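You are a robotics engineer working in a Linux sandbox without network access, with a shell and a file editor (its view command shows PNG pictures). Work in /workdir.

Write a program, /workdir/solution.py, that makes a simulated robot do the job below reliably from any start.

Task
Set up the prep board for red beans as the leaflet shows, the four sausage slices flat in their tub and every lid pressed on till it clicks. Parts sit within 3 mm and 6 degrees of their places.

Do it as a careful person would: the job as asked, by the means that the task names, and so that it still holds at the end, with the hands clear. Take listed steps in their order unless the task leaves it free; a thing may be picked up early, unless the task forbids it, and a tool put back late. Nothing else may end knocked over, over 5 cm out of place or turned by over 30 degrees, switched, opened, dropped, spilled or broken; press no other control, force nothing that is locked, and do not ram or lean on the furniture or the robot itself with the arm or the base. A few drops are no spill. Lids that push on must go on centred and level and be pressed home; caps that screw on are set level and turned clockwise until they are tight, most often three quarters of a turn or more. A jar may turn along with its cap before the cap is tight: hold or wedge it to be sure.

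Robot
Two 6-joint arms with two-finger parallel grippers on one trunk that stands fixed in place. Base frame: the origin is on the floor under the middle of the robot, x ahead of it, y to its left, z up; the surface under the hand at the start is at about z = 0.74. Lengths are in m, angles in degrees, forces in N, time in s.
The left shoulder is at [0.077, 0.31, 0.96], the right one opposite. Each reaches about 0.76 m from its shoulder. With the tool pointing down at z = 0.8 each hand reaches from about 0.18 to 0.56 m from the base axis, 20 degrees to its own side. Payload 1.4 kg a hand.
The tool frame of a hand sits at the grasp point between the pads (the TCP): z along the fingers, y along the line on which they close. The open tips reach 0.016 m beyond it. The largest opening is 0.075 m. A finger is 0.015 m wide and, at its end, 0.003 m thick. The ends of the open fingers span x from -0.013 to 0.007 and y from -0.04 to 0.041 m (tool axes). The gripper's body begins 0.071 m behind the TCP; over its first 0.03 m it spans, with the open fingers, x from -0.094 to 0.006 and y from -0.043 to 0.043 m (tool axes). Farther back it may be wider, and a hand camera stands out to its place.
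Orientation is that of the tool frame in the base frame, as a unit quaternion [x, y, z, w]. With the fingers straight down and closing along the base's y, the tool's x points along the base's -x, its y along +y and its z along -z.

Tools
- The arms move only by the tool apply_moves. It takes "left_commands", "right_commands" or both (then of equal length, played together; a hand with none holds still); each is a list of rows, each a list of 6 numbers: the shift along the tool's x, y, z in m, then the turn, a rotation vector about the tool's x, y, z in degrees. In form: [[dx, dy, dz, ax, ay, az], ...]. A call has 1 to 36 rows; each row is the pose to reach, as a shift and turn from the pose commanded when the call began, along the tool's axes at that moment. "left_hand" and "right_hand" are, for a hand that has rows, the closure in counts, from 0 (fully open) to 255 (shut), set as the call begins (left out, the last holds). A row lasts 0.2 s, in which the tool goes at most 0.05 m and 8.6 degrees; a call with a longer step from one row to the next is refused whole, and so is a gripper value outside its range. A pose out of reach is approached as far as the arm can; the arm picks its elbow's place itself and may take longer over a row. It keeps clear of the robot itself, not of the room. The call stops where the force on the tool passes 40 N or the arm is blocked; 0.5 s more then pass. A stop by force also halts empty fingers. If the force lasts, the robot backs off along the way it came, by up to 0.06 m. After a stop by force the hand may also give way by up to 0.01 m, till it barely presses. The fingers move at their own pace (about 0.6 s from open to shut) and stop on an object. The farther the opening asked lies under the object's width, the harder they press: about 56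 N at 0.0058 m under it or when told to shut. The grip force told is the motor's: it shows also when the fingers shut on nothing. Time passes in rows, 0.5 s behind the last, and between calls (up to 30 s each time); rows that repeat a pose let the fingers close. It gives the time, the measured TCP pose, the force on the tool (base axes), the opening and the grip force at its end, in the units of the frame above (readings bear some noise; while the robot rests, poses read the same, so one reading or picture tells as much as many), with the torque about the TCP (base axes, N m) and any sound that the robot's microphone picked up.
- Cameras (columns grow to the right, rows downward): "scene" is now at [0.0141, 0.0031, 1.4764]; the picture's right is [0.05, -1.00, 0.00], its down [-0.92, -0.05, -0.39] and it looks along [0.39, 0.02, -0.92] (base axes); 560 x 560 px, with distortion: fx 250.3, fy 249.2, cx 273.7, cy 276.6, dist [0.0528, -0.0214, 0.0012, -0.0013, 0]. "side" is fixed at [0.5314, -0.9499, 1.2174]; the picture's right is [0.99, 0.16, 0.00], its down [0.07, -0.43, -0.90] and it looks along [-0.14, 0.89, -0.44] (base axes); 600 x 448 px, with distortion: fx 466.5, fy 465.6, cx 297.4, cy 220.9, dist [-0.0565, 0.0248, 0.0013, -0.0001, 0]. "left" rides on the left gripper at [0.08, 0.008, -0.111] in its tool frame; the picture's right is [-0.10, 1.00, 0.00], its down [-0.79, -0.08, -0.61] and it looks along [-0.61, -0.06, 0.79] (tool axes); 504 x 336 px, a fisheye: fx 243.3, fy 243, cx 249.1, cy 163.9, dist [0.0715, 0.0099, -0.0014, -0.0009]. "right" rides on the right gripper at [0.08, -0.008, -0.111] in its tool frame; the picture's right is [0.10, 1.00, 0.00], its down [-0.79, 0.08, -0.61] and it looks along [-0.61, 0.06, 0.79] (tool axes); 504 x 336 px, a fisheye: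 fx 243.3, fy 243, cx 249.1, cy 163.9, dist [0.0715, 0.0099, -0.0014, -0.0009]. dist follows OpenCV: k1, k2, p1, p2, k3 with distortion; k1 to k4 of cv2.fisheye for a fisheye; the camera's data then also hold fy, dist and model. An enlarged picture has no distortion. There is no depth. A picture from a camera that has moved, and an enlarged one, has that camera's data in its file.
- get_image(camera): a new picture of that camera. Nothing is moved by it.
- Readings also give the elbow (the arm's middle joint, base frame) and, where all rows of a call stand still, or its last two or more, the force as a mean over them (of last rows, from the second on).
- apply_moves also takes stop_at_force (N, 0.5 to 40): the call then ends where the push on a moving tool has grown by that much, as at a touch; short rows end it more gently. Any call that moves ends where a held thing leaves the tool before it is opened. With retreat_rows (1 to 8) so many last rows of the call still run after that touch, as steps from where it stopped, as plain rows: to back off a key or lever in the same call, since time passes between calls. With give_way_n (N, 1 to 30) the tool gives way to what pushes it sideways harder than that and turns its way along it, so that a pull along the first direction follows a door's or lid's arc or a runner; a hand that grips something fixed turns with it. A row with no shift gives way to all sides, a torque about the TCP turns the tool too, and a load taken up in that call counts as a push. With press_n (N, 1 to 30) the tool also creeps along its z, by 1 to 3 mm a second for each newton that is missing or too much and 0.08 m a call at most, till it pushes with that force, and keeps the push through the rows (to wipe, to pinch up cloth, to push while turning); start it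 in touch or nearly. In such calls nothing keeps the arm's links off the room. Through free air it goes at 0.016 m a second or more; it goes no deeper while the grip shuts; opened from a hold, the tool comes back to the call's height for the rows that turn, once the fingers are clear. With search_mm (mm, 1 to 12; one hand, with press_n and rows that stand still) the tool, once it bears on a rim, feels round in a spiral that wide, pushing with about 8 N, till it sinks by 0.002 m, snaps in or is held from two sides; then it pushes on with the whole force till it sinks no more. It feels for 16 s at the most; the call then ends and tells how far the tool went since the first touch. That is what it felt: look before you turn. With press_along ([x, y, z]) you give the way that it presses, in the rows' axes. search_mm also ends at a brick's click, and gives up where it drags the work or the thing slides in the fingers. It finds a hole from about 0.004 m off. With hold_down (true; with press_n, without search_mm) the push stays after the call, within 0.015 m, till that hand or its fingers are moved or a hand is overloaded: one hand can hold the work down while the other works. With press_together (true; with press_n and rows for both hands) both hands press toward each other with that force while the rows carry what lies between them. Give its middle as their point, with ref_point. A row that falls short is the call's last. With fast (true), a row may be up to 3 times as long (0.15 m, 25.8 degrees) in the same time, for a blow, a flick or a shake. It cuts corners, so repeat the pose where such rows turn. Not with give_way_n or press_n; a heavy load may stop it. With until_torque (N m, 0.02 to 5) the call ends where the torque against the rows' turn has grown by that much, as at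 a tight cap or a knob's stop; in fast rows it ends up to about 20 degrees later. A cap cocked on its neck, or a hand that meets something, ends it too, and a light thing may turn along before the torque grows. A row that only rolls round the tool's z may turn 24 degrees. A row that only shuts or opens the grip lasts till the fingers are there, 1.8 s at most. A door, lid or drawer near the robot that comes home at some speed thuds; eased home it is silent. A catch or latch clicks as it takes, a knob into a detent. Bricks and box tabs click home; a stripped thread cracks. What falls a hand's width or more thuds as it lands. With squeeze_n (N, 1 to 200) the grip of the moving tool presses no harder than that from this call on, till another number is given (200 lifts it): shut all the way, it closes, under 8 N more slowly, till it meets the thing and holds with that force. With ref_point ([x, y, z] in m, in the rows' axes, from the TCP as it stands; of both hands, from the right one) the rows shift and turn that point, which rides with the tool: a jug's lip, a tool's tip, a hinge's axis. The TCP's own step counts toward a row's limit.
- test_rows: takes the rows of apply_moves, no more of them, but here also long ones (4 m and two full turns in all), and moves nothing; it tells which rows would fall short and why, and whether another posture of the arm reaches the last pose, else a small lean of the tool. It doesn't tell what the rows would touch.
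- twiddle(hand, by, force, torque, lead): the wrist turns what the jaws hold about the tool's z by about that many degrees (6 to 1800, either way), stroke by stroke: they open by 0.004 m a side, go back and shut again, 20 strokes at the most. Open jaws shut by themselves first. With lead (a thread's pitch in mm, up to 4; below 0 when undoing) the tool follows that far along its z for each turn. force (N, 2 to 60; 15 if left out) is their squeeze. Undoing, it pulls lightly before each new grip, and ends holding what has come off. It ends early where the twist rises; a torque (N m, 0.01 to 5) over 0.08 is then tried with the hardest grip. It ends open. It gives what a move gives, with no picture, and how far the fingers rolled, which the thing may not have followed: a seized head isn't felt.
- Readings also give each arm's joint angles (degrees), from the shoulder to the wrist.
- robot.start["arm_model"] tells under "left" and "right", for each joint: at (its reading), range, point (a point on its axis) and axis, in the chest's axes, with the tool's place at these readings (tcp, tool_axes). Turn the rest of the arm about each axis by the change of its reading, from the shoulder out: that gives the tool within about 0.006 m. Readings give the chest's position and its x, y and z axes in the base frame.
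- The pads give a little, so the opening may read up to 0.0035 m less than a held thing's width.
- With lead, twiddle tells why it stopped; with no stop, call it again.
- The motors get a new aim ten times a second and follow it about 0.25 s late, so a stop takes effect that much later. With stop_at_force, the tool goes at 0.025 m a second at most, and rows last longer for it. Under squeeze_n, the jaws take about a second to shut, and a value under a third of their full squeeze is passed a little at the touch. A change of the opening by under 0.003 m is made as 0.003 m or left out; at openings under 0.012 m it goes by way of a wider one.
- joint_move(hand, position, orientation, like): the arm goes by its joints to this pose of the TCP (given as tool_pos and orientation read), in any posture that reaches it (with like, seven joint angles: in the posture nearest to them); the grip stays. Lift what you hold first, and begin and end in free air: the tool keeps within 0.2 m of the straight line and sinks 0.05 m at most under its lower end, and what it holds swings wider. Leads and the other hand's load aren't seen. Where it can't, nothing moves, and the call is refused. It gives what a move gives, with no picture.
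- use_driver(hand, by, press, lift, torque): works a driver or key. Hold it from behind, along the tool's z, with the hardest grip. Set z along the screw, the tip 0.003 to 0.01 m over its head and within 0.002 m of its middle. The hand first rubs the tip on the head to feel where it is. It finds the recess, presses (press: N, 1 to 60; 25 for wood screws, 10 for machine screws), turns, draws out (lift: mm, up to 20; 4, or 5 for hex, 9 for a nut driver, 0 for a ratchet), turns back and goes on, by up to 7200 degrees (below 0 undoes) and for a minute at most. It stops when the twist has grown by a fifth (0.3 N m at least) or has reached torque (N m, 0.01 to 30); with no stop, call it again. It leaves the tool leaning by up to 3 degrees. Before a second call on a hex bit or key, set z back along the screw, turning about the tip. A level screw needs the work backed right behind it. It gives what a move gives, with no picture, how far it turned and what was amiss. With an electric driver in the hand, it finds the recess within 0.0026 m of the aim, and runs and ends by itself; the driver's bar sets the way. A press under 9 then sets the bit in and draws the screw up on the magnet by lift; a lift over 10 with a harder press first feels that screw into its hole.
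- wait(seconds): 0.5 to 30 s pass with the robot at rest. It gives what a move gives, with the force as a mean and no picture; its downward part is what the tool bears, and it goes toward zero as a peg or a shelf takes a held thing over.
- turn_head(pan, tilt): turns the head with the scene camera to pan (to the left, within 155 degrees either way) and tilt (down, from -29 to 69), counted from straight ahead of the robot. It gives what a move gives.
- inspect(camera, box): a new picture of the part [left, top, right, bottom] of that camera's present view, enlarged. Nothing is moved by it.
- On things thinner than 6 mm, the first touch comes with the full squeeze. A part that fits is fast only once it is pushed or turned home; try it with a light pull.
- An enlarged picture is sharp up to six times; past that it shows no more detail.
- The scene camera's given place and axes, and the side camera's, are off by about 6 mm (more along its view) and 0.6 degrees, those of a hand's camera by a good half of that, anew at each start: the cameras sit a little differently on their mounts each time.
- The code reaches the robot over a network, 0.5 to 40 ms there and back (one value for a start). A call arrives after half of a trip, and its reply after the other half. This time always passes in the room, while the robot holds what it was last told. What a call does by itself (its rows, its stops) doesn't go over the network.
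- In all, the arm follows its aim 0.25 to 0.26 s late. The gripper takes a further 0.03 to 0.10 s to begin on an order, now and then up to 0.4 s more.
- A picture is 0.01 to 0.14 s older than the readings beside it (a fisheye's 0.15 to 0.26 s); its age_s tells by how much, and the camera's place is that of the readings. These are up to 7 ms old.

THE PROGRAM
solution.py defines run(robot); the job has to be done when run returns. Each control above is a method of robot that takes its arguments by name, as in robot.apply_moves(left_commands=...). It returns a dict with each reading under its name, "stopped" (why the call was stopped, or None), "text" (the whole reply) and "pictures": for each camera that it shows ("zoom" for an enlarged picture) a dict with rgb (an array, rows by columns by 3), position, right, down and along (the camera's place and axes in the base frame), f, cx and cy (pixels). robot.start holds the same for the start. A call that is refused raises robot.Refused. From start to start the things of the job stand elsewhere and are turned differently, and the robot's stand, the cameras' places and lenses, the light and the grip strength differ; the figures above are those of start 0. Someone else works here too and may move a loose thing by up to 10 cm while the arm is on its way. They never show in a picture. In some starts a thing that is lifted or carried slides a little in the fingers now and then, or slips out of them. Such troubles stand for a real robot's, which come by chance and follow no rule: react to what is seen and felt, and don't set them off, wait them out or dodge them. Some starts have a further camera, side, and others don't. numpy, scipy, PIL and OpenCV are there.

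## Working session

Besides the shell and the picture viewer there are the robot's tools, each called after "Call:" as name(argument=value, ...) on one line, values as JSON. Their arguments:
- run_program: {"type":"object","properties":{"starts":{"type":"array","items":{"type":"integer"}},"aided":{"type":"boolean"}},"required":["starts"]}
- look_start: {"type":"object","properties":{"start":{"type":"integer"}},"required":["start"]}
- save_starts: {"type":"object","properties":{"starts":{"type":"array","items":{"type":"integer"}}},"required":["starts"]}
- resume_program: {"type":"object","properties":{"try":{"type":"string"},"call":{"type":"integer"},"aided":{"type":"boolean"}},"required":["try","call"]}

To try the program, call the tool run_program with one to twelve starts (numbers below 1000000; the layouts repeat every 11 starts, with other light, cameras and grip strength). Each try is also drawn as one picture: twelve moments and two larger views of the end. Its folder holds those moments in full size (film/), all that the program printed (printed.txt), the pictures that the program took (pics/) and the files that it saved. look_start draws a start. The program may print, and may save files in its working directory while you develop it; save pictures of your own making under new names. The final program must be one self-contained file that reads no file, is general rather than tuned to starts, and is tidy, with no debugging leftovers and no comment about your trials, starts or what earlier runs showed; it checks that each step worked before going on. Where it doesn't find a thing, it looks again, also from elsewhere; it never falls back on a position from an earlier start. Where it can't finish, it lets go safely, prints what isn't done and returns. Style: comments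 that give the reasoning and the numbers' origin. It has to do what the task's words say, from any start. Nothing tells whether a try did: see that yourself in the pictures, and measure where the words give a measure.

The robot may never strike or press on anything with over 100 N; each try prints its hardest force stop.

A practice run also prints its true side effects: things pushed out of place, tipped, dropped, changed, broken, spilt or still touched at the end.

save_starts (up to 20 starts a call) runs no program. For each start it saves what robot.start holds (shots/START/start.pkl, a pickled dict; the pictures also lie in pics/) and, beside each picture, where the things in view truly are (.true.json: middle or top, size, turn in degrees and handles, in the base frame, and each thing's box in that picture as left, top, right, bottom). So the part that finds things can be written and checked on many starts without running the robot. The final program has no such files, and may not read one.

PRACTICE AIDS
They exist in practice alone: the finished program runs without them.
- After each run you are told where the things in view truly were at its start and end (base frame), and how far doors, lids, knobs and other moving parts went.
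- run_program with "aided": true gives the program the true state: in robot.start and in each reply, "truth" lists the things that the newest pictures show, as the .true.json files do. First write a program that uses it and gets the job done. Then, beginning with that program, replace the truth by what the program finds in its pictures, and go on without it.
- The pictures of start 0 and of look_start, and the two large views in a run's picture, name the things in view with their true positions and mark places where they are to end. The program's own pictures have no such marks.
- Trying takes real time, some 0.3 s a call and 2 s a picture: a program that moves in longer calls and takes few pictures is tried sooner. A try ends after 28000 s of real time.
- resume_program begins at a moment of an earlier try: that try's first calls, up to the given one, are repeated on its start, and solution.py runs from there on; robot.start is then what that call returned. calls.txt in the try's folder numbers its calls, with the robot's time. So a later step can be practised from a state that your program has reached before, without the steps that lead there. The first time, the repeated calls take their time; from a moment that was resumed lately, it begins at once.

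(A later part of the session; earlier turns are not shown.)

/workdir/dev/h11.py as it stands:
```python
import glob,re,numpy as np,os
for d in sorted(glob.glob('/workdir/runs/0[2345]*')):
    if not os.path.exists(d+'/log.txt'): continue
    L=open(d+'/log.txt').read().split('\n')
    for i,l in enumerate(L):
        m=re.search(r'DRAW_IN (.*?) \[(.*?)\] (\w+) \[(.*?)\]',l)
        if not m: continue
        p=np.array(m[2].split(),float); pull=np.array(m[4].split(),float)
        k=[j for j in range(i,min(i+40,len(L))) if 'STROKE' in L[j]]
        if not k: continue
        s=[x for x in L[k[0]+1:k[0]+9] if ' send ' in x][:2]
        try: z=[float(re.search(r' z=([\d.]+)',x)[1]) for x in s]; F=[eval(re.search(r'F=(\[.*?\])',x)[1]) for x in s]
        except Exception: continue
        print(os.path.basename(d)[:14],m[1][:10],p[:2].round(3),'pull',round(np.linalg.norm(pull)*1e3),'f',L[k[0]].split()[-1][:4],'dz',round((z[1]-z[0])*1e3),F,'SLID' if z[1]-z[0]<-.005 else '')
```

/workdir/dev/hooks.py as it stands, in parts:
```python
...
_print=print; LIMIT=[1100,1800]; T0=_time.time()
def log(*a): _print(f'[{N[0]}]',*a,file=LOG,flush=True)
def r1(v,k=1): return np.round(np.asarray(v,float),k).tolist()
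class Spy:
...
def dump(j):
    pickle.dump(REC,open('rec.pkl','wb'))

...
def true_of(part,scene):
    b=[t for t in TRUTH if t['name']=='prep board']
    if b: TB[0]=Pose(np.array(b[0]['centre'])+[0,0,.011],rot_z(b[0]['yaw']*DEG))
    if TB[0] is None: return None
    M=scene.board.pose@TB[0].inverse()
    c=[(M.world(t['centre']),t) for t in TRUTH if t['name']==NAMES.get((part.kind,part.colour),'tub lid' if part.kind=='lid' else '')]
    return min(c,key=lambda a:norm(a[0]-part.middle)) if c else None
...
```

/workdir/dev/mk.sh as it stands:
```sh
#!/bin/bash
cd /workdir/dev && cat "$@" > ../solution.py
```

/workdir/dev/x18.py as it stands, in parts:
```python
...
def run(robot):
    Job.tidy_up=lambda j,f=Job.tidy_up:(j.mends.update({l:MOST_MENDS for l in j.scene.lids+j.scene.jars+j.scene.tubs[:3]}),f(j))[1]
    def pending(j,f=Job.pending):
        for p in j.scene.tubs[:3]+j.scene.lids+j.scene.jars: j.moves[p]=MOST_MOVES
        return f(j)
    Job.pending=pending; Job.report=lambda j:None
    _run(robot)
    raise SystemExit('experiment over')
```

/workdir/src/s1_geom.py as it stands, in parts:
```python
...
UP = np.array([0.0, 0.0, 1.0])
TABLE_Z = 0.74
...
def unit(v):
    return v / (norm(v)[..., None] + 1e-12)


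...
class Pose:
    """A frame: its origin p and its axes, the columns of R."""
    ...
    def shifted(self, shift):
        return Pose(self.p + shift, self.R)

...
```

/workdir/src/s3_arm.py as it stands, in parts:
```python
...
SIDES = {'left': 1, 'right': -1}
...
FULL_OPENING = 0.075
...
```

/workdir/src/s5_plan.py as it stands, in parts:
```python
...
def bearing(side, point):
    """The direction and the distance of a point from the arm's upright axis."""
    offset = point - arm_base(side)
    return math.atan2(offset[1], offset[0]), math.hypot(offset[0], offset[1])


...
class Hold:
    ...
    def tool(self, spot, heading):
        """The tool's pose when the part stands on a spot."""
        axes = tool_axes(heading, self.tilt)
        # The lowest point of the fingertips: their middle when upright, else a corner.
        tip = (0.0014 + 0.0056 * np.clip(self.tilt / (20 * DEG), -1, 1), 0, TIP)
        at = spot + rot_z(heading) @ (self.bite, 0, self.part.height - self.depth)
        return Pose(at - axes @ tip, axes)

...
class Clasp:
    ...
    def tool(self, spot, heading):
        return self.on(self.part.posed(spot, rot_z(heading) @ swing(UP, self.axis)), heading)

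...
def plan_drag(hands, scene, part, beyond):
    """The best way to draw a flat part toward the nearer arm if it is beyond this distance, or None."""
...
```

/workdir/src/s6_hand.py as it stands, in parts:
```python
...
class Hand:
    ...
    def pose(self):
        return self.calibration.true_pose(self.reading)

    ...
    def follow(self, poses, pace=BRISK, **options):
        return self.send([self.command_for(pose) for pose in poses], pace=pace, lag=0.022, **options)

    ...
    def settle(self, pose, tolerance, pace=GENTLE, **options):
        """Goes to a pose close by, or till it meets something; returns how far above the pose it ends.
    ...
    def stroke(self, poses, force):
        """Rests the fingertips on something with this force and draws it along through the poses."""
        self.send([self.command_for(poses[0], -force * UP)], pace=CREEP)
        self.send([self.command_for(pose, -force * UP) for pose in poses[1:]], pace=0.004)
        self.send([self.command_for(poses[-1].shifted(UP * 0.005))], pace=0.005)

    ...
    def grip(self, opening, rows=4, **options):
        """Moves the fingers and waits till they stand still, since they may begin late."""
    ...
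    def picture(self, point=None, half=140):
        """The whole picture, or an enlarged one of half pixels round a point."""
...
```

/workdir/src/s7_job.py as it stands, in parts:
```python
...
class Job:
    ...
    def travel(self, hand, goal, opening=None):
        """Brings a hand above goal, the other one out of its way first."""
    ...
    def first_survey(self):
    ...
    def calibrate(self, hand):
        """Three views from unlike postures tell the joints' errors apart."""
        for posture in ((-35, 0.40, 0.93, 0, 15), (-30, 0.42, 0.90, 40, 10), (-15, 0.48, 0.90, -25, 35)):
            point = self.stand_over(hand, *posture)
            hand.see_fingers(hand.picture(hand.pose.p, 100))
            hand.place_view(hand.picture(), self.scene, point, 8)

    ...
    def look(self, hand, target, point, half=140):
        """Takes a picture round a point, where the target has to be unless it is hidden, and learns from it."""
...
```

```bash
cd /workdir; ls runs/055_start30004 | head -50; grep -n "DRAW_IN\|STROKE\|TRUE new\|PRINT\|SURVEY" runs/055_start30004/log.txt | cut -c1-220 | head -50; python dev/h11.py | tail -70
```

```text
calls.txt
film
film.png
head0041.pkl
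head0054.pkl
head0067.pkl
head0080.pkl
log.txt
pics
printed.txt
rec.pkl
solution.py
v0011.jpg
v0014.jpg
v0017.jpg
v0021.jpg
v0024.jpg
v0027.jpg
v0030.jpg
v0043.jpg
v0056.jpg
v0069.jpg
v0082.jpg
v0084.jpg
v0091.jpg
v0093.jpg
v0101.jpg
v0103.jpg
v0112.jpg
v0114.jpg
views.pkl
3:[8] FIRST_SURVEY 17 missing []
30:[27] DRAW_IN green lid [ 0.7449 -0.3652  0.74  ] right [-0.0348  0.0033  0.    ]
39:[32]   STROKE 5.4
46:[41] SURVEY 17 missing []
47:[41] DRAW_IN green lid [ 0.7444 -0.3655  0.74  ] right [-0.0348  0.0033  0.    ]
54:[45]   STROKE 5.8
56:[47]    TRUE new place tub lid [0.771, -0.376, 0.747] tilt 0 nearest old [0.751, -0.373, 0.747]
62:[54] SURVEY 17 missing []
63:[54] DRAW_IN green lid [ 0.7649 -0.3673  0.74  ] right [-0.0548  0.0052  0.    ]
70:[58]   STROKE 6.2
77:[67] SURVEY 17 missing []
78:[67] DRAW_IN green lid [ 0.7654 -0.3672  0.74  ] right [-0.0548  0.0052  0.    ]
85:[71]   STROKE 6.6
86:[72]    TRUE new place tub lid [0.775, -0.376, 0.747] tilt 0 nearest old [0.771, -0.376, 0.747]
88:[73]    TRUE new place tub lid [0.741, -0.373, 0.747] tilt 0 nearest old [0.751, -0.373, 0.747]
94:[80] SURVEY 17 missing []
109:[89]    TRUE new place celery tub [0.697, 0.233, 0.864] tilt 0 nearest old [0.696, 0.233, 0.77]
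111:[90]    TRUE new place celery tub [0.558, 0.02, 0.857] tilt 1 nearest old [0.697, 0.233, 0.864]
115:[92]    TRUE new place celery tub [0.56, 0.019, 0.803] tilt 0 nearest old [0.558, 0.02, 0.857]
127:[99]    TRUE new place celery tub [0.562, 0.018, 0.778] tilt 0 nearest old [0.56, 0.019, 0.803]
142:[109]    TRUE new place pepper tub [0.4, 0.33, 0.859] tilt 0 nearest old [0.4, 0.33, 0.77]
144:[110]    TRUE new place pepper tub [0.483, 0.007, 0.861] tilt 0 nearest old [0.4, 0.33, 0.859]
148:[113]    TRUE new place pepper tub [0.482, 0.008, 0.803] tilt 0 nearest old [0.483, 0.007, 0.861]
035_start53 sausage sl [ 0.752 -0.427] pull 50 f 3.69 dz -10 [[-2.8, 0.8, 4.3], [2.7, -0.4, -0.2]] SLID
035_start53 sausage sl [ 0.75  -0.423] pull 50 f 4.1 dz -10 [[-3.3, 0.3, 4.7], [2.8, -0.1, -0.1]] SLID
035_start53 sausage sl [ 0.75  -0.423] pull 50 f 4.5 dz -10 [[-0.1, -0.1, 3.8], [2.9, -0.4, 0.1]] SLID
035_start53 sausage sl [ 0.751 -0.423] pull 50 f 4.9 dz -10 [[-1.1, 0.4, 4.9], [3.5, -0.4, 0.5]] SLID
037_start56 white lid [ 0.797 -0.367] pull 90 f 5.4 dz -11 [[-1.7, -0.0, 6.0], [2.9, -0.0, 0.5]] SLID
037_start56 white lid [ 0.777 -0.365] pull 70 f 5.8 dz -11 [[-0.8, -0.0, 4.8], [2.6, 0.1, -0.0]] SLID
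037_start56 white lid [ 0.772 -0.364] pull 65 f 6.2 dz -11 [[-1.9, -0.2, 5.4], [3.0, 0.2, 0.0]] SLID
037_start56 white lid [ 0.773 -0.364] pull 65 f 6.6 dz -11 [[-1.0, 0.1, 5.9], [3.4, 0.1, 0.5]] SLID
037_start57 green lid [ 0.73  -0.453] pull 35 f 5.4 dz 0 [[-1.4, 0.6, 6.5], [2.9, -0.6, 3.5]] 
037_start58 green lid [ 0.746 -0.391] pull 40 f 5.4 dz 1 [[-2.5, 0.7, 6.1], [1.8, -0.7, 4.2]] 
038_start62 green lid [ 0.749 -0.378] pull 40 f 5.4 dz -12 [[-0.8, -0.3, 5.6], [2.2, -0.0, 0.6]] SLID
038_start62 green lid [ 0.752 -0.378] pull 45 f 5.8 dz -12 [[0.2, 0.4, 6.0], [3.2, -0.8, 0.8]] SLID
038_start62 green lid [ 0.757 -0.379] pull 50 f 6.2 dz -12 [[-1.7, 0.2, 6.4], [3.4, -0.3, 0.4]] SLID
038_start62 green lid [ 0.757 -0.379] pull 50 f 6.6 dz 0 [[-3.8, 0.7, 7.0], [3.4, -0.2, 4.2]] 
038_start63 yellow lid [ 0.708 -0.074] pull 35 f 5.4 dz 0 [[-0.9, -0.4, 5.7], [3.0, 0.9, 3.3]] 
038_start63 red lid [ 0.747 -0.263] pull 35 f 5.4 dz 1 [[-3.1, -0.1, 6.2], [3.4, 0.3, 3.3]] 
038_start64 red lid [ 0.767 -0.522] pull 90 f 5.4 dz -1 [[-1.3, 0.3, 4.8], [2.6, -0.2, 3.2]] 
038_start64 sausage sl [ 0.745 -0.435] pull 45 f 3.69 dz -10 [[-1.5, 0.3, 4.0], [2.7, -0.4, -0.2]] SLID
038_start64 sausage sl [ 0.745 -0.435] pull 45 f 4.1 dz -10 [[-1.2, 0.3, 4.2], [2.9, -0.1, -0.1]] SLID
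038_start64 sausage sl [ 0.746 -0.435] pull 45 f 4.5 dz -10 [[-0.3, 0.2, 4.1], [3.3, -0.2, -0.2]] SLID
038_start64 sausage sl [ 0.746 -0.435] pull 45 f 4.9 dz -10 [[-3.1, 0.8, 5.2], [2.1, -0.2, 0.5]] SLID
039_start63 yellow lid [ 0.709 -0.074] pull 35 f 5.4 dz 0 [[-2.3, -1.0, 5.5], [3.6, 0.8, 3.6]] 
039_start63 red lid [ 0.748 -0.263] pull 35 f 5.4 dz 1 [[-4.6, -0.8, 7.4], [3.0, 0.8, 3.8]] 
039_start67 white lid [ 0.786 -0.356] pull 75 f 5.4 dz 0 [[-1.5, -0.0, 6.0], [2.2, 0.0, 3.4]] 
040_start68 green lid [ 0.736 -0.438] pull 35 f 5.4 dz -11 [[-3.8, 0.9, 5.2], [3.6, -1.0, 0.0]] SLID
040_start68 green lid [ 0.736 -0.438] pull 35 f 5.8 dz -11 [[-3.1, 0.9, 6.7], [3.6, -0.5, 0.4]] SLID
040_start68 green lid [ 0.737 -0.438] pull 40 f 6.2 dz 0 [[-3.6, 0.9, 6.1], [3.2, -0.6, 3.8]] 
040_start69 green lid [ 0.741 -0.394] pull 35 f 5.4 dz 1 [[-2.5, 0.8, 5.9], [2.9, -0.8, 3.4]] 
040_start70 white lid [ 0.735 -0.504] pull 55 f 5.4 dz -11 [[-2.7, 0.7, 6.1], [3.3, -0.7, 0.5]] SLID
040_start70 white lid [ 0.736 -0.505] pull 55 f 5.8 dz -11 [[-3.3, 0.9, 6.8], [3.2, -0.7, 1.1]] SLID
040_start70 white lid [ 0.737 -0.505] pull 55 f 6.2 dz -10 [[-3.5, 1.4, 6.9], [3.6, -0.5, 1.2]] SLID
040_start70 white lid [ 0.738 -0.505] pull 55 f 6.6 dz -10 [[-3.4, 0.8, 7.0], [3.7, -0.9, 1.4]] SLID
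040_start73 green lid [ 0.748 -0.369] pull 40 f 5.4 dz 1 [[-1.7, 0.0, 5.9], [2.4, -0.3, 3.0]] 
040_start74 yellow lid [ 0.711 -0.081] pull 35 f 5.4 dz 0 [[-1.3, -0.5, 5.6], [1.9, 0.4, 4.5]] 
040_start74 yellow lid [ 0.705 -0.082] pull 30 f 5.8 dz 1 [[-3.9, -1.5, 6.2], [2.8, 0.8, 3.5]] 
040_start74 red lid [ 0.751 -0.27 ] pull 40 f 5.4 dz 0 [[-2.3, -0.0, 6.5], [1.9, 0.2, 4.0]] 
040_start74 sausage sl [ 0.712 -0.016] pull 60 f 3.69 dz -7 [[-2.1, -0.7, 4.2], [2.8, 0.3, 1.3]] SLID
040_start74 sausage sl [ 0.712 -0.016] pull 50 f 4.1 dz 0 [[-3.2, -1.4, 5.3], [2.9, 1.4, 2.6]] 
040_start75 red lid [ 0.776 -0.509] pull 95 f 5.4 dz -12 [[-0.8, 0.2, 5.2], [3.1, -0.6, 0.6]] SLID
040_start75 red lid [ 0.746 -0.506] pull 65 f 5.8 dz -12 [[0.6, -0.1, 4.9], [3.1, -0.4, 0.8]] SLID
040_start75 red lid [ 0.746 -0.506] pull 65 f 6.2 dz -12 [[-1.7, 1.0, 6.0], [3.5, -0.4, 1.0]] SLID
040_start75 red lid [ 0.746 -0.506] pull 65 f 6.6 dz -11 [[-2.1, 0.6, 6.7], [3.2, -0.4, 1.0]] SLID
040_start75 sausage sl [ 0.753 -0.424] pull 50 f 3.69 dz -10 [[-0.4, 0.0, 4.4], [3.1, -0.2, -0.2]] SLID
040_start75 sausage sl [ 0.752 -0.422] pull 50 f 4.1 dz -10 [[-1.6, 0.3, 4.5], [3.0, -0.3, -0.0]] SLID
040_start75 sausage sl [ 0.752 -0.422] pull 50 f 4.5 dz -10 [[-2.8, 0.7, 5.1], [3.3, -0.2, -0.1]] SLID
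040_start75 sausage sl [ 0.753 -0.422] pull 50 f 4.9 dz -10 [[-0.5, 0.1, 4.6], [3.6, -0.4, 0.4]] SLID
040_start78 white lid [ 0.797 -0.35 ] pull 85 f 5.4 dz 1 [[-2.8, 0.2, 5.6], [1.9, 0.0, 2.9]] 
045_start90 green lid [ 0.741 -0.449] pull 45 f 5.4 dz 1 [[-3.3, 0.7, 6.8], [2.7, -0.5, 3.1]] 
048_start68 green lid [ 0.736 -0.438] pull 35 f 5.4 dz -11 [[-2.0, 0.8, 5.0], [2.7, -0.8, 0.3]] SLID
048_start68 green lid [ 0.736 -0.438] pull 40 f 5.8 dz -12 [[-2.4, 0.6, 5.6], [3.4, -0.7, 0.6]] SLID
048_start68 green lid [ 0.737 -0.438] pull 40 f 6.2 dz 0 [[-3.4, 0.7, 6.5], [2.5, -0.5, 4.6]] 
049_start68 green lid [ 0.736 -0.438] pull 35 f 5.4 dz -11 [[-2.0, 0.6, 5.9], [3.5, -0.9, -0.0]] SLID
049_start68 green lid [ 0.736 -0.438] pull 35 f 5.8 dz -11 [[-2.1, 1.1, 6.4], [3.8, -0.8, 0.3]] SLID
049_start68 green lid [ 0.736 -0.438] pull 35 f 6.2 dz 0 [[-1.5, 0.8, 6.8], [3.4, -0.8, 3.9]] 
049_start77 sausage sl [ 0.683 -0.014] pull 35 f 3.69 dz -10 [[0.0, 0.0, 2.9], [2.8, 1.2, -0.4]] SLID
049_start77 sausage sl [ 0.683 -0.014] pull 35 f 4.1 dz -10 [[-1.6, -0.6, 3.6], [2.3, 1.4, 0.3]] SLID
049_start77 sausage sl [ 0.683 -0.013] pull 35 f 4.5 dz -9 [[-0.4, -0.1, 4.6], [3.0, 1.4, 0.2]] SLID
049_start77 sausage sl [ 0.684 -0.013] pull 35 f 4.9 dz -9 [[-2.3, -1.2, 4.7], [3.0, 1.4, 0.2]] SLID
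051_start64 sausage sl [ 0.745 -0.435] pull 45 f 3.69 dz -9 [[-2.2, 0.8, 4.4], [2.8, -0.5, -0.4]] SLID
051_start64 sausage sl [ 0.745 -0.435] pull 45 f 4.1 dz -10 [[-2.7, 0.6, 4.7], [3.1, -0.5, -0.1]] SLID
051_start64 sausage sl [ 0.746 -0.435] pull 45 f 4.5 dz -10 [[-1.2, 0.4, 4.7], [3.1, -0.7, 0.1]] SLID
051_start64 sausage sl [ 0.746 -0.435] pull 45 f 4.9 dz -10 [[-2.1, 0.3, 5.0], [3.2, -0.2, 0.0]] SLID
051_start75 sausage sl [ 0.752 -0.422] pull 50 f 3.69 dz -10 [[-2.4, 0.8, 3.7], [2.8, -0.6, -0.6]] SLID
051_start75 sausage sl [ 0.71  -0.506] pull 30 f 4.1 dz -10 [[0.6, -0.2, 3.5], [1.6, -0.3, 0.3]] SLID
051_start75 sausage sl [ 0.711 -0.506] pull 30 f 4.5 dz -10 [[-2.8, 1.3, 4.6], [3.3, -0.8, 0.4]] SLID
051_start75 sausage sl [ 0.711 -0.506] pull 30 f 4.9 dz -9 [[-0.8, 0.6, 5.0], [3.3, -0.9, 0.6]] SLID
055_start30004 green lid [ 0.745 -0.365] pull 35 f 5.4 dz -11 [[-3.4, 0.2, 6.4], [3.2, -0.3, 0.2]] SLID
055_start30004 green lid [ 0.744 -0.366] pull 35 f 5.8 dz -11 [[-1.5, 0.6, 6.3], [3.4, -0.1, 0.3]] SLID
055_start30004 green lid [ 0.765 -0.367] pull 55 f 6.2 dz -11 [[-3.1, 0.8, 6.0], [3.2, -0.0, 0.7]] SLID
055_start30004 green lid [ 0.765 -0.367] pull 55 f 6.6 dz 0 [[-1.4, 0.0, 6.1], [3.0, 0.0, 4.1]] 
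```

```bash
cd /workdir; grep -n "LID\|SLICE\|SIZES\|'lid'" src/s2_vision.py | head -30; sed -n 28,46p runs/055_start30004/log.txt | cut -c1-260; sed -n 78,94p runs/055_start30004/log.txt | cut -c1-260
```

```text
139:    'lid': (0.0301, 0.014, 0.0012), 'slice': (0.0188, 0.012, 0.0012),
144:SLICE_FACE, SLICE_PITCH = 0.0178, 0.0126
145:SLICE_PLAY = TUB_BORE - SHAPES['slice'][0]
149:LID_RESTING, LID_HOME = 0.0055, 0.008
[26]   fingers True [0.8, -2.8, 2.1, -0.0, -0.0, 0.1]
[27]   view (0.89, 905) corr [-1.5, 3.1, 1.9, 0.2, -0.5, 0.1] {}
[27] DRAW_IN green lid [ 0.7449 -0.3652  0.74  ] right [-0.0348  0.0033  0.    ]
[27]   route 14 [[-12.0, 29.0, 89.0, 28.0, 14.0, 21.0], [-3.0, -5.0, 95.0, 30.0, 12.0, 6.0], [-1.0, -13.0, 72.0, 40.0, -1.0, -3.0]]
[28]   l send n=13 t=55.0 {'pace': 0.035, 'lag': 0.022, 'rest': 5} op=None z=1.3099 err=[0.7, -3.1, -0.1, 0.3, -0.3, -0.4] F=[-0.5, -0.1, -1.1] w=0.0751 g=0.1 
[28]   route 21 [[-1.0, -10.0, 70.0, 43.0, -1.0, -0.0], [-3.0, 26.0, 60.0, 48.0, -9.0, -41.0], [-1.0, 65.0, 49.0, 19.0, 3.0, -87.0]]
[29]   r send n=20 t=61.6 {'pace': 0.035, 'lag': 0.022, 'rest': 5} op=0.075 z=0.8765 err=[-0.5, 1.2, 1.5, 0.5, 0.3, -0.2] F=[-3.3, 0.5, 0.4] w=0.0751 g=0.1 
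[30]   view (0.99, 114) corr [-0.1, 1.0, -0.1, -0.0, 0.2, -0.0] {'green lid': 1.0}
[30]    target green lid | est-true [5.3, -1.3, -0.0] tilt 0
[31]   r send n=0 t=65.1 {'rest': 4, 'squeeze_n': 40} op=0 z=0.8762 err=[0.1, -0.0, 1.6, -0.0, -0.1, -0.1] F=[-0.6, -0.0, -0.1] w=0.0 g=11.2 
[32]   r send n=1 t=68.1 {'pace': 0.01, 'lag': 0.022} op=None z=0.7760 err=[-0.7, -0.4, -0.2, 0.0, 0.6, -0.4] F=[-2.9, 0.2, 1.2] w=0.0 g=12.0 
[32]   STROKE 5.4
[33]   r send n=1 t=71.2 {'pace': 0.003} op=None z=0.7667 err=[11.5, -2.2, 19.5, -1.1, -3.7, -0.0] F=[-3.4, 0.2, 6.4] w=0.0 g=11.5 
[34]   r send n=5 t=74.1 {'pace': 0.004} op=None z=0.7555 err=[6.9, -1.3, 7.6, -0.9, -2.1, 0.2] F=[3.2, -0.3, 0.2] w=0.0 g=11.3 
[35]   r send n=1 t=76.0 {'pace': 0.005} op=None z=0.7661 err=[-1.9, -0.2, -3.1, 0.3, 0.7, -0.2] F=[0.2, -0.0, -0.5] w=0.0 g=11.7 
[35]   route 21 [[-2.0, 55.0, 68.0, 10.0, 3.0, -87.0], [-3.0, 22.0, 66.0, 46.0, -9.0, -41.0], [-1.0, -10.0, 70.0, 43.0, -1.0, 0.0]]
[36]   r send n=5 t=78.6 {'pace': 0.035, 'lag': 0.022, 'rest': 0} op=None z=0.8725 err=[-0.2, 0.9, -2.3, -0.0, 0.0, -0.0] F=[-0.2, 0.3, -0.5] w=0.0 g=11.2 
[37]   r send n=20 t=85.5 {'pace': 0.035, 'lag': 0.022, 'rest': 5} op=None z=1.3097 err=[0.7, 0.5, -0.3, -0.5, 0.2, 0.2] F=[0.2, -0.6, -0.4] w=0.0 g=11.4 
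[41] SURVEY 17 missing []
[67] DRAW_IN green lid [ 0.7654 -0.3672  0.74  ] right [-0.0548  0.0052  0.    ]
[67]   route 22 [[-1.0, -10.0, 69.0, 43.0, -1.0, -0.0], [-5.0, 33.0, 52.0, 52.0, -16.0, -50.0], [-5.0, 71.0, 37.0, 26.0, -11.0, -99.0]]
[68]   r send n=21 t=163.1 {'pace': 0.035, 'lag': 0.022, 'rest': 5} op=0.075 z=0.8753 err=[-2.6, -0.1, 0.3, 0.2, 0.7, -0.6] F=[-3.1, 0.5, 0.0] w=0.0751 g=0.2 
[69]   view (0.92, 90) corr [-0.3, 0.2, -0.0, -0.0, -0.1, 0.0] {'green lid': 0.98}
[69]    target green lid | est-true [5.9, -0.6, -0.0] tilt 0
[70]   r send n=0 t=166.8 {'rest': 4, 'squeeze_n': 40} op=0 z=0.8742 err=[-0.6, 0.4, -0.8, 0.1, 0.1, -0.1] F=[-1.7, 0.3, 0.2] w=0.0 g=11.0 
[71]   r send n=1 t=169.7 {'pace': 0.01, 'lag': 0.022} op=None z=0.7758 err=[-1.2, -0.3, -0.5, 0.1, 0.3, -0.3] F=[-3.5, 0.1, 0.9] w=0.0 g=10.7 
[71]   STROKE 6.6
[72]    TRUE new place tub lid [0.775, -0.376, 0.747] tilt 0 nearest old [0.771, -0.376, 0.747]
[72]   r send n=1 t=173.3 {'pace': 0.003} op=None z=0.7656 err=[16.0, -1.6, 23.3, -1.3, -5.3, 0.6] F=[-1.4, 0.0, 6.1] w=0.0 g=11.1 
[73]    TRUE new place tub lid [0.741, -0.373, 0.747] tilt 0 nearest old [0.751, -0.373, 0.747]
[73]   r send n=5 t=177.6 {'pace': 0.004} op=None z=0.7659 err=[18.6, -2.2, 21.8, -1.4, -5.9, 0.7] F=[3.0, 0.0, 4.1] w=0.0 g=10.3 
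[74]   r send n=1 t=179.7 {'pace': 0.005} op=None z=0.7692 err=[1.7, 0.5, -0.2, -0.2, -0.5, 0.0] F=[0.8, -0.0, -1.0] w=0.0 g=10.2 
[74]   route 22 [[-6.0, 54.0, 70.0, 9.0, -11.0, -99.0], [-5.0, 21.0, 64.0, 49.0, -16.0, -45.0], [-1.0, -10.0, 70.0, 43.0, -1.0, 0.0]]
[75]   r send n=5 t=182.1 {'pace': 0.035, 'lag': 0.022, 'rest': 0} op=None z=0.8730 err=[1.0, 0.2, -2.2, -0.0, -0.0, 0.0] F=[0.2, 0.0, -0.6] w=0.0 g=10.8 
[76]   r send n=21 t=189.4 {'pace': 0.035, 'lag': 0.022, 'rest': 5} op=None z=1.3080 err=[-0.1, 0.8, -1.9, -0.3, 0.5, 0.3] F=[0.2, -0.4, 0.4] w=0.0 g=10.7 
[80] SURVEY 17 missing []
```

View /workdir/runs/055_start30004/film.png

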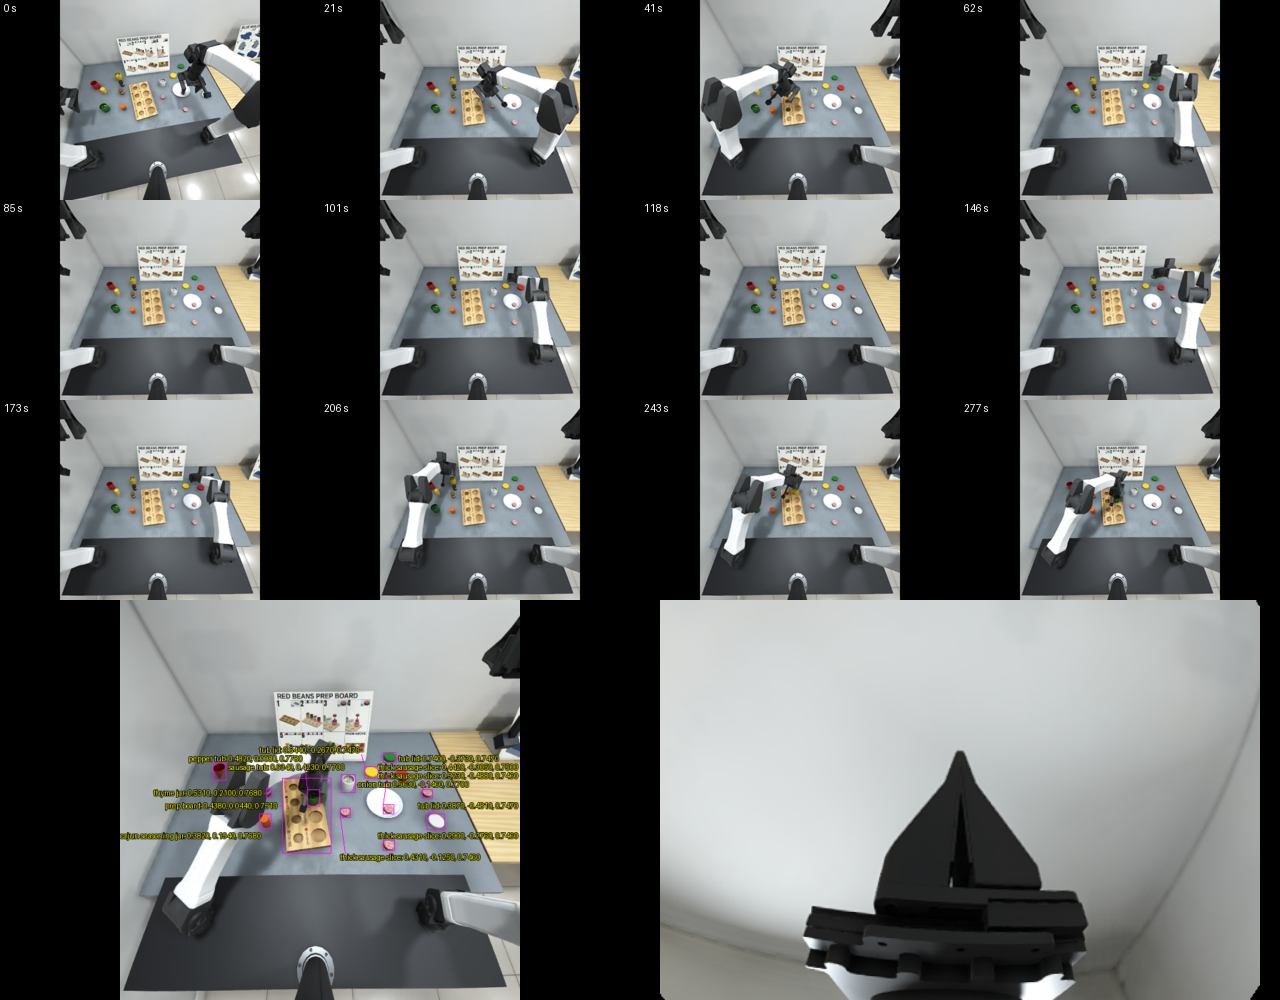

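```bash
cd /workdir/dev; cat > x20.py <<'EOF'
LIMIT[:]=[150,600]
def run(robot):
    j=JOB[0]=Job(Spy(robot)); sc=j.scene
    try:
        j.first_survey()
        lid=max(sc.lids,key=lambda p:min(bearing(s,p.pose.p)[1] for s in SIDES))
        hand=min(j.hands,key=lambda h:bearing(h.side,lid.pose.p)[1]); j.calibrate(hand)
        def truth():
            hand.picture()
            c=true_of(lid,sc); return c[0]
        drag=plan_drag(j.hands,sc,lid,0.6); drag.pull=unit(drag.pull)*0.015
        log('AXES',r1(drag.axes,2))
        j.travel(hand,drag.tool(lid.pose.p,lid.height),FULL_OPENING)
        for force in (4,7,10,13,16,7,4):
            hand.follow([drag.tool(lid.pose.p,lid.height).shifted(UP*0.04)],rest=5,opening=0.04)
            j.look(hand,lid,lid.middle)
            a=true_of(lid,sc)[0]
            hand.grip(0,squeeze_n=40)
            on=drag.tool(lid.pose.p,lid.height)
            hand.settle(on.shifted(UP*0.012),0.002)
            hand.stroke([on.shifted(drag.pull*s) for s in np.linspace(0,1,4)],force)
            hand.follow([on.shifted(UP*0.04+drag.pull)],rest=5)
            b=truth()
            log('RESULT force',force,'moved',r1((b-a)*1e3),'r',round(bearing(hand.side,b)[1],3))
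            lid.pose=Pose(np.r_[b[:2],TABLE_Z])
    except Exception as e:
        import traceback; log(traceback.format_exc()); _print('CRASH',repr(e)[:200])
    finally:
        dump(j)
    raise SystemExit('experiment over')
EOF
./mk.sh ../src/s*.py hooks.py x20.py
```

```text
(no output)
```

Call:
run_program(starts=[56,70,75,30004], aided=true)

```text
start 56: the program crashed; ended at 165 s after 82 calls; force stops 0; side effects: none; picture: runs/056_start56/film.png
truly, at the start (base frame, m): prep board middle [0.567, 0.129, 0.751], turned -90.0 degrees; celery tub middle [0.424, 0.383, 0.77], turned 139.0 degrees; pepper tub middle [0.387, 0.503, 0.77], turned 14.0 degrees; onion tub middle [0.686, 0.367, 0.77], turned -16.0 degrees; sausage tub middle [0.373, 0.243, 0.77], turned 48.0 degrees; cajun seasoning jar middle [0.47, 0.537, 0.768], turned 66.0 degrees; black pepper jar middle [0.503, 0.392, 0.768], turned 152.0 degrees; bouillon jar middle [0.5, 0.46, 0.768], turned -15.0 degrees; thyme jar middle [0.688, 0.041, 0.768], turned -123.0 degrees; thick sausage slice middle [0.337, 0.139, 0.746], turned 9.0 degrees; thick sausage slice middle [0.694, 0.161, 0.746], turned 26.0 degrees; thick sausage slice middle [0.356, -0.111, 0.746], turned 59.0 degrees; thick sausage slice middle [0.429, -0.405, 0.746], turned 142.0 degrees; tub lid middle [0.675, -0.1, 0.747], turned 106.0 degrees; tub lid middle [0.684, -0.248, 0.747], turned -145.0 degrees; tub lid middle [0.791, -0.363, 0.747], turned 68.0 degrees
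truly, at the end (base frame, m): prep board middle [0.567, 0.129, 0.751], turned -90.0 degrees; celery tub middle [0.424, 0.383, 0.77], turned 139.0 degrees; pepper tub middle [0.387, 0.503, 0.77], turned 14.0 degrees; onion tub middle [0.686, 0.367, 0.77], turned -16.0 degrees; sausage tub middle [0.373, 0.243, 0.77], turned 48.0 degrees; cajun seasoning jar middle [0.47, 0.537, 0.768], turned 66.0 degrees; black pepper jar middle [0.503, 0.392, 0.768], turned 152.0 degrees; bouillon jar middle [0.5, 0.46, 0.768], turned -15.0 degrees; thyme jar middle [0.688, 0.041, 0.768], turned -123.0 degrees; thick sausage slice middle [0.337, 0.139, 0.746], turned 9.0 degrees; thick sausage slice middle [0.694, 0.161, 0.746], turned 26.0 degrees; thick sausage slice middle [0.356, -0.111, 0.746], turned 59.0 degrees; thick sausage slice middle [0.429, -0.405, 0.746], turned 142.0 degrees; tub lid middle [0.675, -0.1, 0.747], turned 106.0 degrees; tub lid middle [0.684, -0.248, 0.747], turned -145.0 degrees; tub lid middle [0.722, -0.354, 0.747], turned 68.0 degrees
experiment over

start 70: the program crashed; ended at 161 s after 82 calls; force stops 0; side effects: none; picture: runs/056_start70/film.png
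truly, at the start (base frame, m): prep board middle [0.457, -0.002, 0.751], turned -6.0 degrees; celery tub middle [0.506, 0.371, 0.77], turned -66.0 degrees; pepper tub middle [0.375, 0.213, 0.77], turned 59.0 degrees; onion tub middle [0.615, 0.158, 0.77], turned -8.0 degrees; sausage tub middle [0.724, 0.371, 0.77], turned -94.0 degrees; cajun seasoning jar middle [0.527, 0.173, 0.768], turned -42.0 degrees; black pepper jar middle [0.512, 0.477, 0.768], turned 97.0 degrees; bouillon jar middle [0.292, 0.267, 0.768], turned -121.0 degrees; thyme jar middle [0.642, 0.364, 0.768], turned -57.0 degrees; thick sausage slice middle [0.464, -0.4, 0.746], turned 6.0 degrees; thick sausage slice middle [0.647, -0.153, 0.746], turned -140.0 degrees; thick sausage slice middle [0.384, -0.144, 0.746], turned 126.0 degrees; thick sausage slice middle [0.536, -0.244, 0.75], turned 87.0 degrees; tub lid middle [0.282, -0.265, 0.747], turned -134.0 degrees; tub lid middle [0.676, -0.396, 0.747], turned -102.0 degrees; tub lid middle [0.734, -0.506, 0.747], turned 86.0 degrees
truly, at the end (base frame, m): prep board middle [0.457, -0.002, 0.751], turned -6.0 degrees; celery tub middle [0.506, 0.371, 0.77], turned -66.0 degrees; pepper tub middle [0.375, 0.213, 0.77], turned 59.0 degrees; onion tub middle [0.615, 0.158, 0.77], turned -8.0 degrees; sausage tub middle [0.724, 0.371, 0.77], turned -94.0 degrees; cajun seasoning jar middle [0.527, 0.173, 0.768], turned -42.0 degrees; black pepper jar middle [0.512, 0.477, 0.768], turned 97.0 degrees; bouillon jar middle [0.292, 0.267, 0.768], turned -121.0 degrees; thyme jar middle [0.642, 0.364, 0.768], turned -57.0 degrees; thick sausage slice middle [0.464, -0.4, 0.746], turned 6.0 degrees; thick sausage slice middle [0.647, -0.153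, 0.746], turned -140.0 degrees; thick sausage slice middle [0.384, -0.144, 0.746], turned 126.0 degrees; thick sausage slice middle [0.536, -0.244, 0.75], turned 87.0 degrees; tub lid middle [0.282, -0.265, 0.747], turned -134.0 degrees; tub lid middle [0.676, -0.396, 0.747], turned -102.0 degrees; tub lid middle [0.714, -0.497, 0.747], turned 86.0 degrees
experiment over

start 75: the program crashed; ended at 66 s after 34 calls; force stops 0; side effects: none; picture: runs/056_start75/film.png
truly, at the start (base frame, m): prep board middle [0.514, -0.135, 0.751], turned -94.0 degrees; celery tub middle [0.582, 0.08, 0.77], turned 179.0 degrees; pepper tub middle [0.521, 0.341, 0.77], turned -35.0 degrees; onion tub middle [0.353, 0.129, 0.77], turned -142.0 degrees; sausage tub middle [0.469, 0.117, 0.77], turned 102.0 degrees; cajun seasoning jar middle [0.32, 0.236, 0.768], turned 97.0 degrees; black pepper jar middle [0.558, 0.16, 0.768], turned -146.0 degrees; bouillon jar middle [0.667, 0.222, 0.768], turned -5.0 degrees; thyme jar middle [0.508, 0.254, 0.768], turned -37.0 degrees; thick sausage slice middle [0.747, -0.425, 0.746], turned -60.0 degrees; thick sausage slice middle [0.332, -0.344, 0.746], turned 25.0 degrees; thick sausage slice middle [0.435, -0.531, 0.746], turned 90.0 degrees; thick sausage slice middle [0.358, -0.003, 0.746], turned -89.0 degrees; tub lid middle [0.611, -0.369, 0.747], turned -88.0 degrees; tub lid middle [0.497, -0.652, 0.747], turned 45.0 degrees; tub lid middle [0.608, -0.65, 0.747], turned 83.0 degrees
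truly, at the end (base frame, m): prep board middle [0.514, -0.135, 0.751], turned -94.0 degrees; celery tub middle [0.582, 0.08, 0.77], turned 179.0 degrees; pepper tub middle [0.521, 0.341, 0.77], turned -35.0 degrees; onion tub middle [0.353, 0.129, 0.77], turned -142.0 degrees; sausage tub middle [0.469, 0.117, 0.77], turned 102.0 degrees; cajun seasoning jar middle [0.32, 0.236, 0.768], turned 97.0 degrees; black pepper jar middle [0.558, 0.16, 0.768], turned -146.0 degrees; bouillon jar middle [0.667, 0.222, 0.768], turned -5.0 degrees; thyme jar middle [0.508, 0.254, 0.768], turned -37.0 degrees; thick sausage slice middle [0.747, -0.425, 0.746], turned -60.0 degrees; thick sausage slice middle [0.332, -0.344, 0.746], turned 25.0 degrees; thick sausage slice middle [0.435, -0.531, 0.746], turned 90.0 degrees; thick sausage slice middle [0.358, -0.003, 0.746], turned -89.0 degrees; tub lid middle [0.611, -0.369, 0.747], turned -88.0 degrees; tub lid middle [0.497, -0.652, 0.747], turned 45.0 degrees; tub lid middle [0.608, -0.65, 0.747], turned 83.0 degrees
CRASH Trouble('the red lid is not where it was')
experiment over

start 30004: the program crashed; ended at 155 s after 82 calls; force stops 0; side effects: none; picture: runs/056_start30004/film.png
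truly, at the start (base frame, m): prep board middle [0.438, 0.044, 0.751], turned -172.0 degrees; celery tub middle [0.696, 0.233, 0.77], turned -139.0 degrees; pepper tub middle [0.4, 0.33, 0.77], turned 59.0 degrees; onion tub middle [0.563, -0.146, 0.77], turned 4.0 degrees; sausage tub middle [0.634, 0.423, 0.77], turned -8.0 degrees; cajun seasoning jar middle [0.382, 0.194, 0.768], turned 164.0 degrees; black pepper jar middle [0.615, 0.208, 0.768], turned 22.0 degrees; bouillon jar middle [0.565, 0.351, 0.768], turned 18.0 degrees; thyme jar middle [0.531, 0.21, 0.768], turned -24.0 degrees; thick sausage slice middle [0.523, -0.488, 0.746], turned 78.0 degrees; thick sausage slice middle [0.29, -0.276, 0.746], turned -121.0 degrees; thick sausage slice middle [0.442, -0.305, 0.75], turned -135.0 degrees; thick sausage slice middle [0.431, -0.125, 0.746], turned 170.0 degrees; tub lid middle [0.644, -0.267, 0.747], turned -14.0 degrees; tub lid middle [0.751, -0.373, 0.747], turned -35.0 degrees; tub lid middle [0.387, -0.481, 0.747], turned 43.0 degrees
truly, at the end (base frame, m): prep board middle [0.438, 0.044, 0.751], turned -172.0 degrees; celery tub middle [0.696, 0.233, 0.77], turned -139.0 degrees; pepper tub middle [0.4, 0.33, 0.77], turned 59.0 degrees; onion tub middle [0.563, -0.146, 0.77], turned 4.0 degrees; sausage tub middle [0.634, 0.423, 0.77], turned -8.0 degrees; cajun seasoning jar middle [0.382, 0.194, 0.768], turned 164.0 degrees; black pepper jar middle [0.615, 0.208, 0.768], turned 22.0 degrees; bouillon jar middle [0.565, 0.351, 0.768], turned 18.0 degrees; thyme jar middle [0.531, 0.21, 0.768], turned -24.0 degrees; thick sausage slice middle [0.523, -0.488, 0.746], turned 78.0 degrees; thick sausage slice middle [0.29, -0.276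, 0.746], turned -121.0 degrees; thick sausage slice middle [0.442, -0.305, 0.75], turned -135.0 degrees; thick sausage slice middle [0.431, -0.125, 0.746], turned 170.0 degrees; tub lid middle [0.644, -0.267, 0.747], turned -14.0 degrees; tub lid middle [0.703, -0.374, 0.747], turned -36.0 degrees; tub lid middle [0.387, -0.481, 0.747], turned 43.0 degrees
experiment over
```

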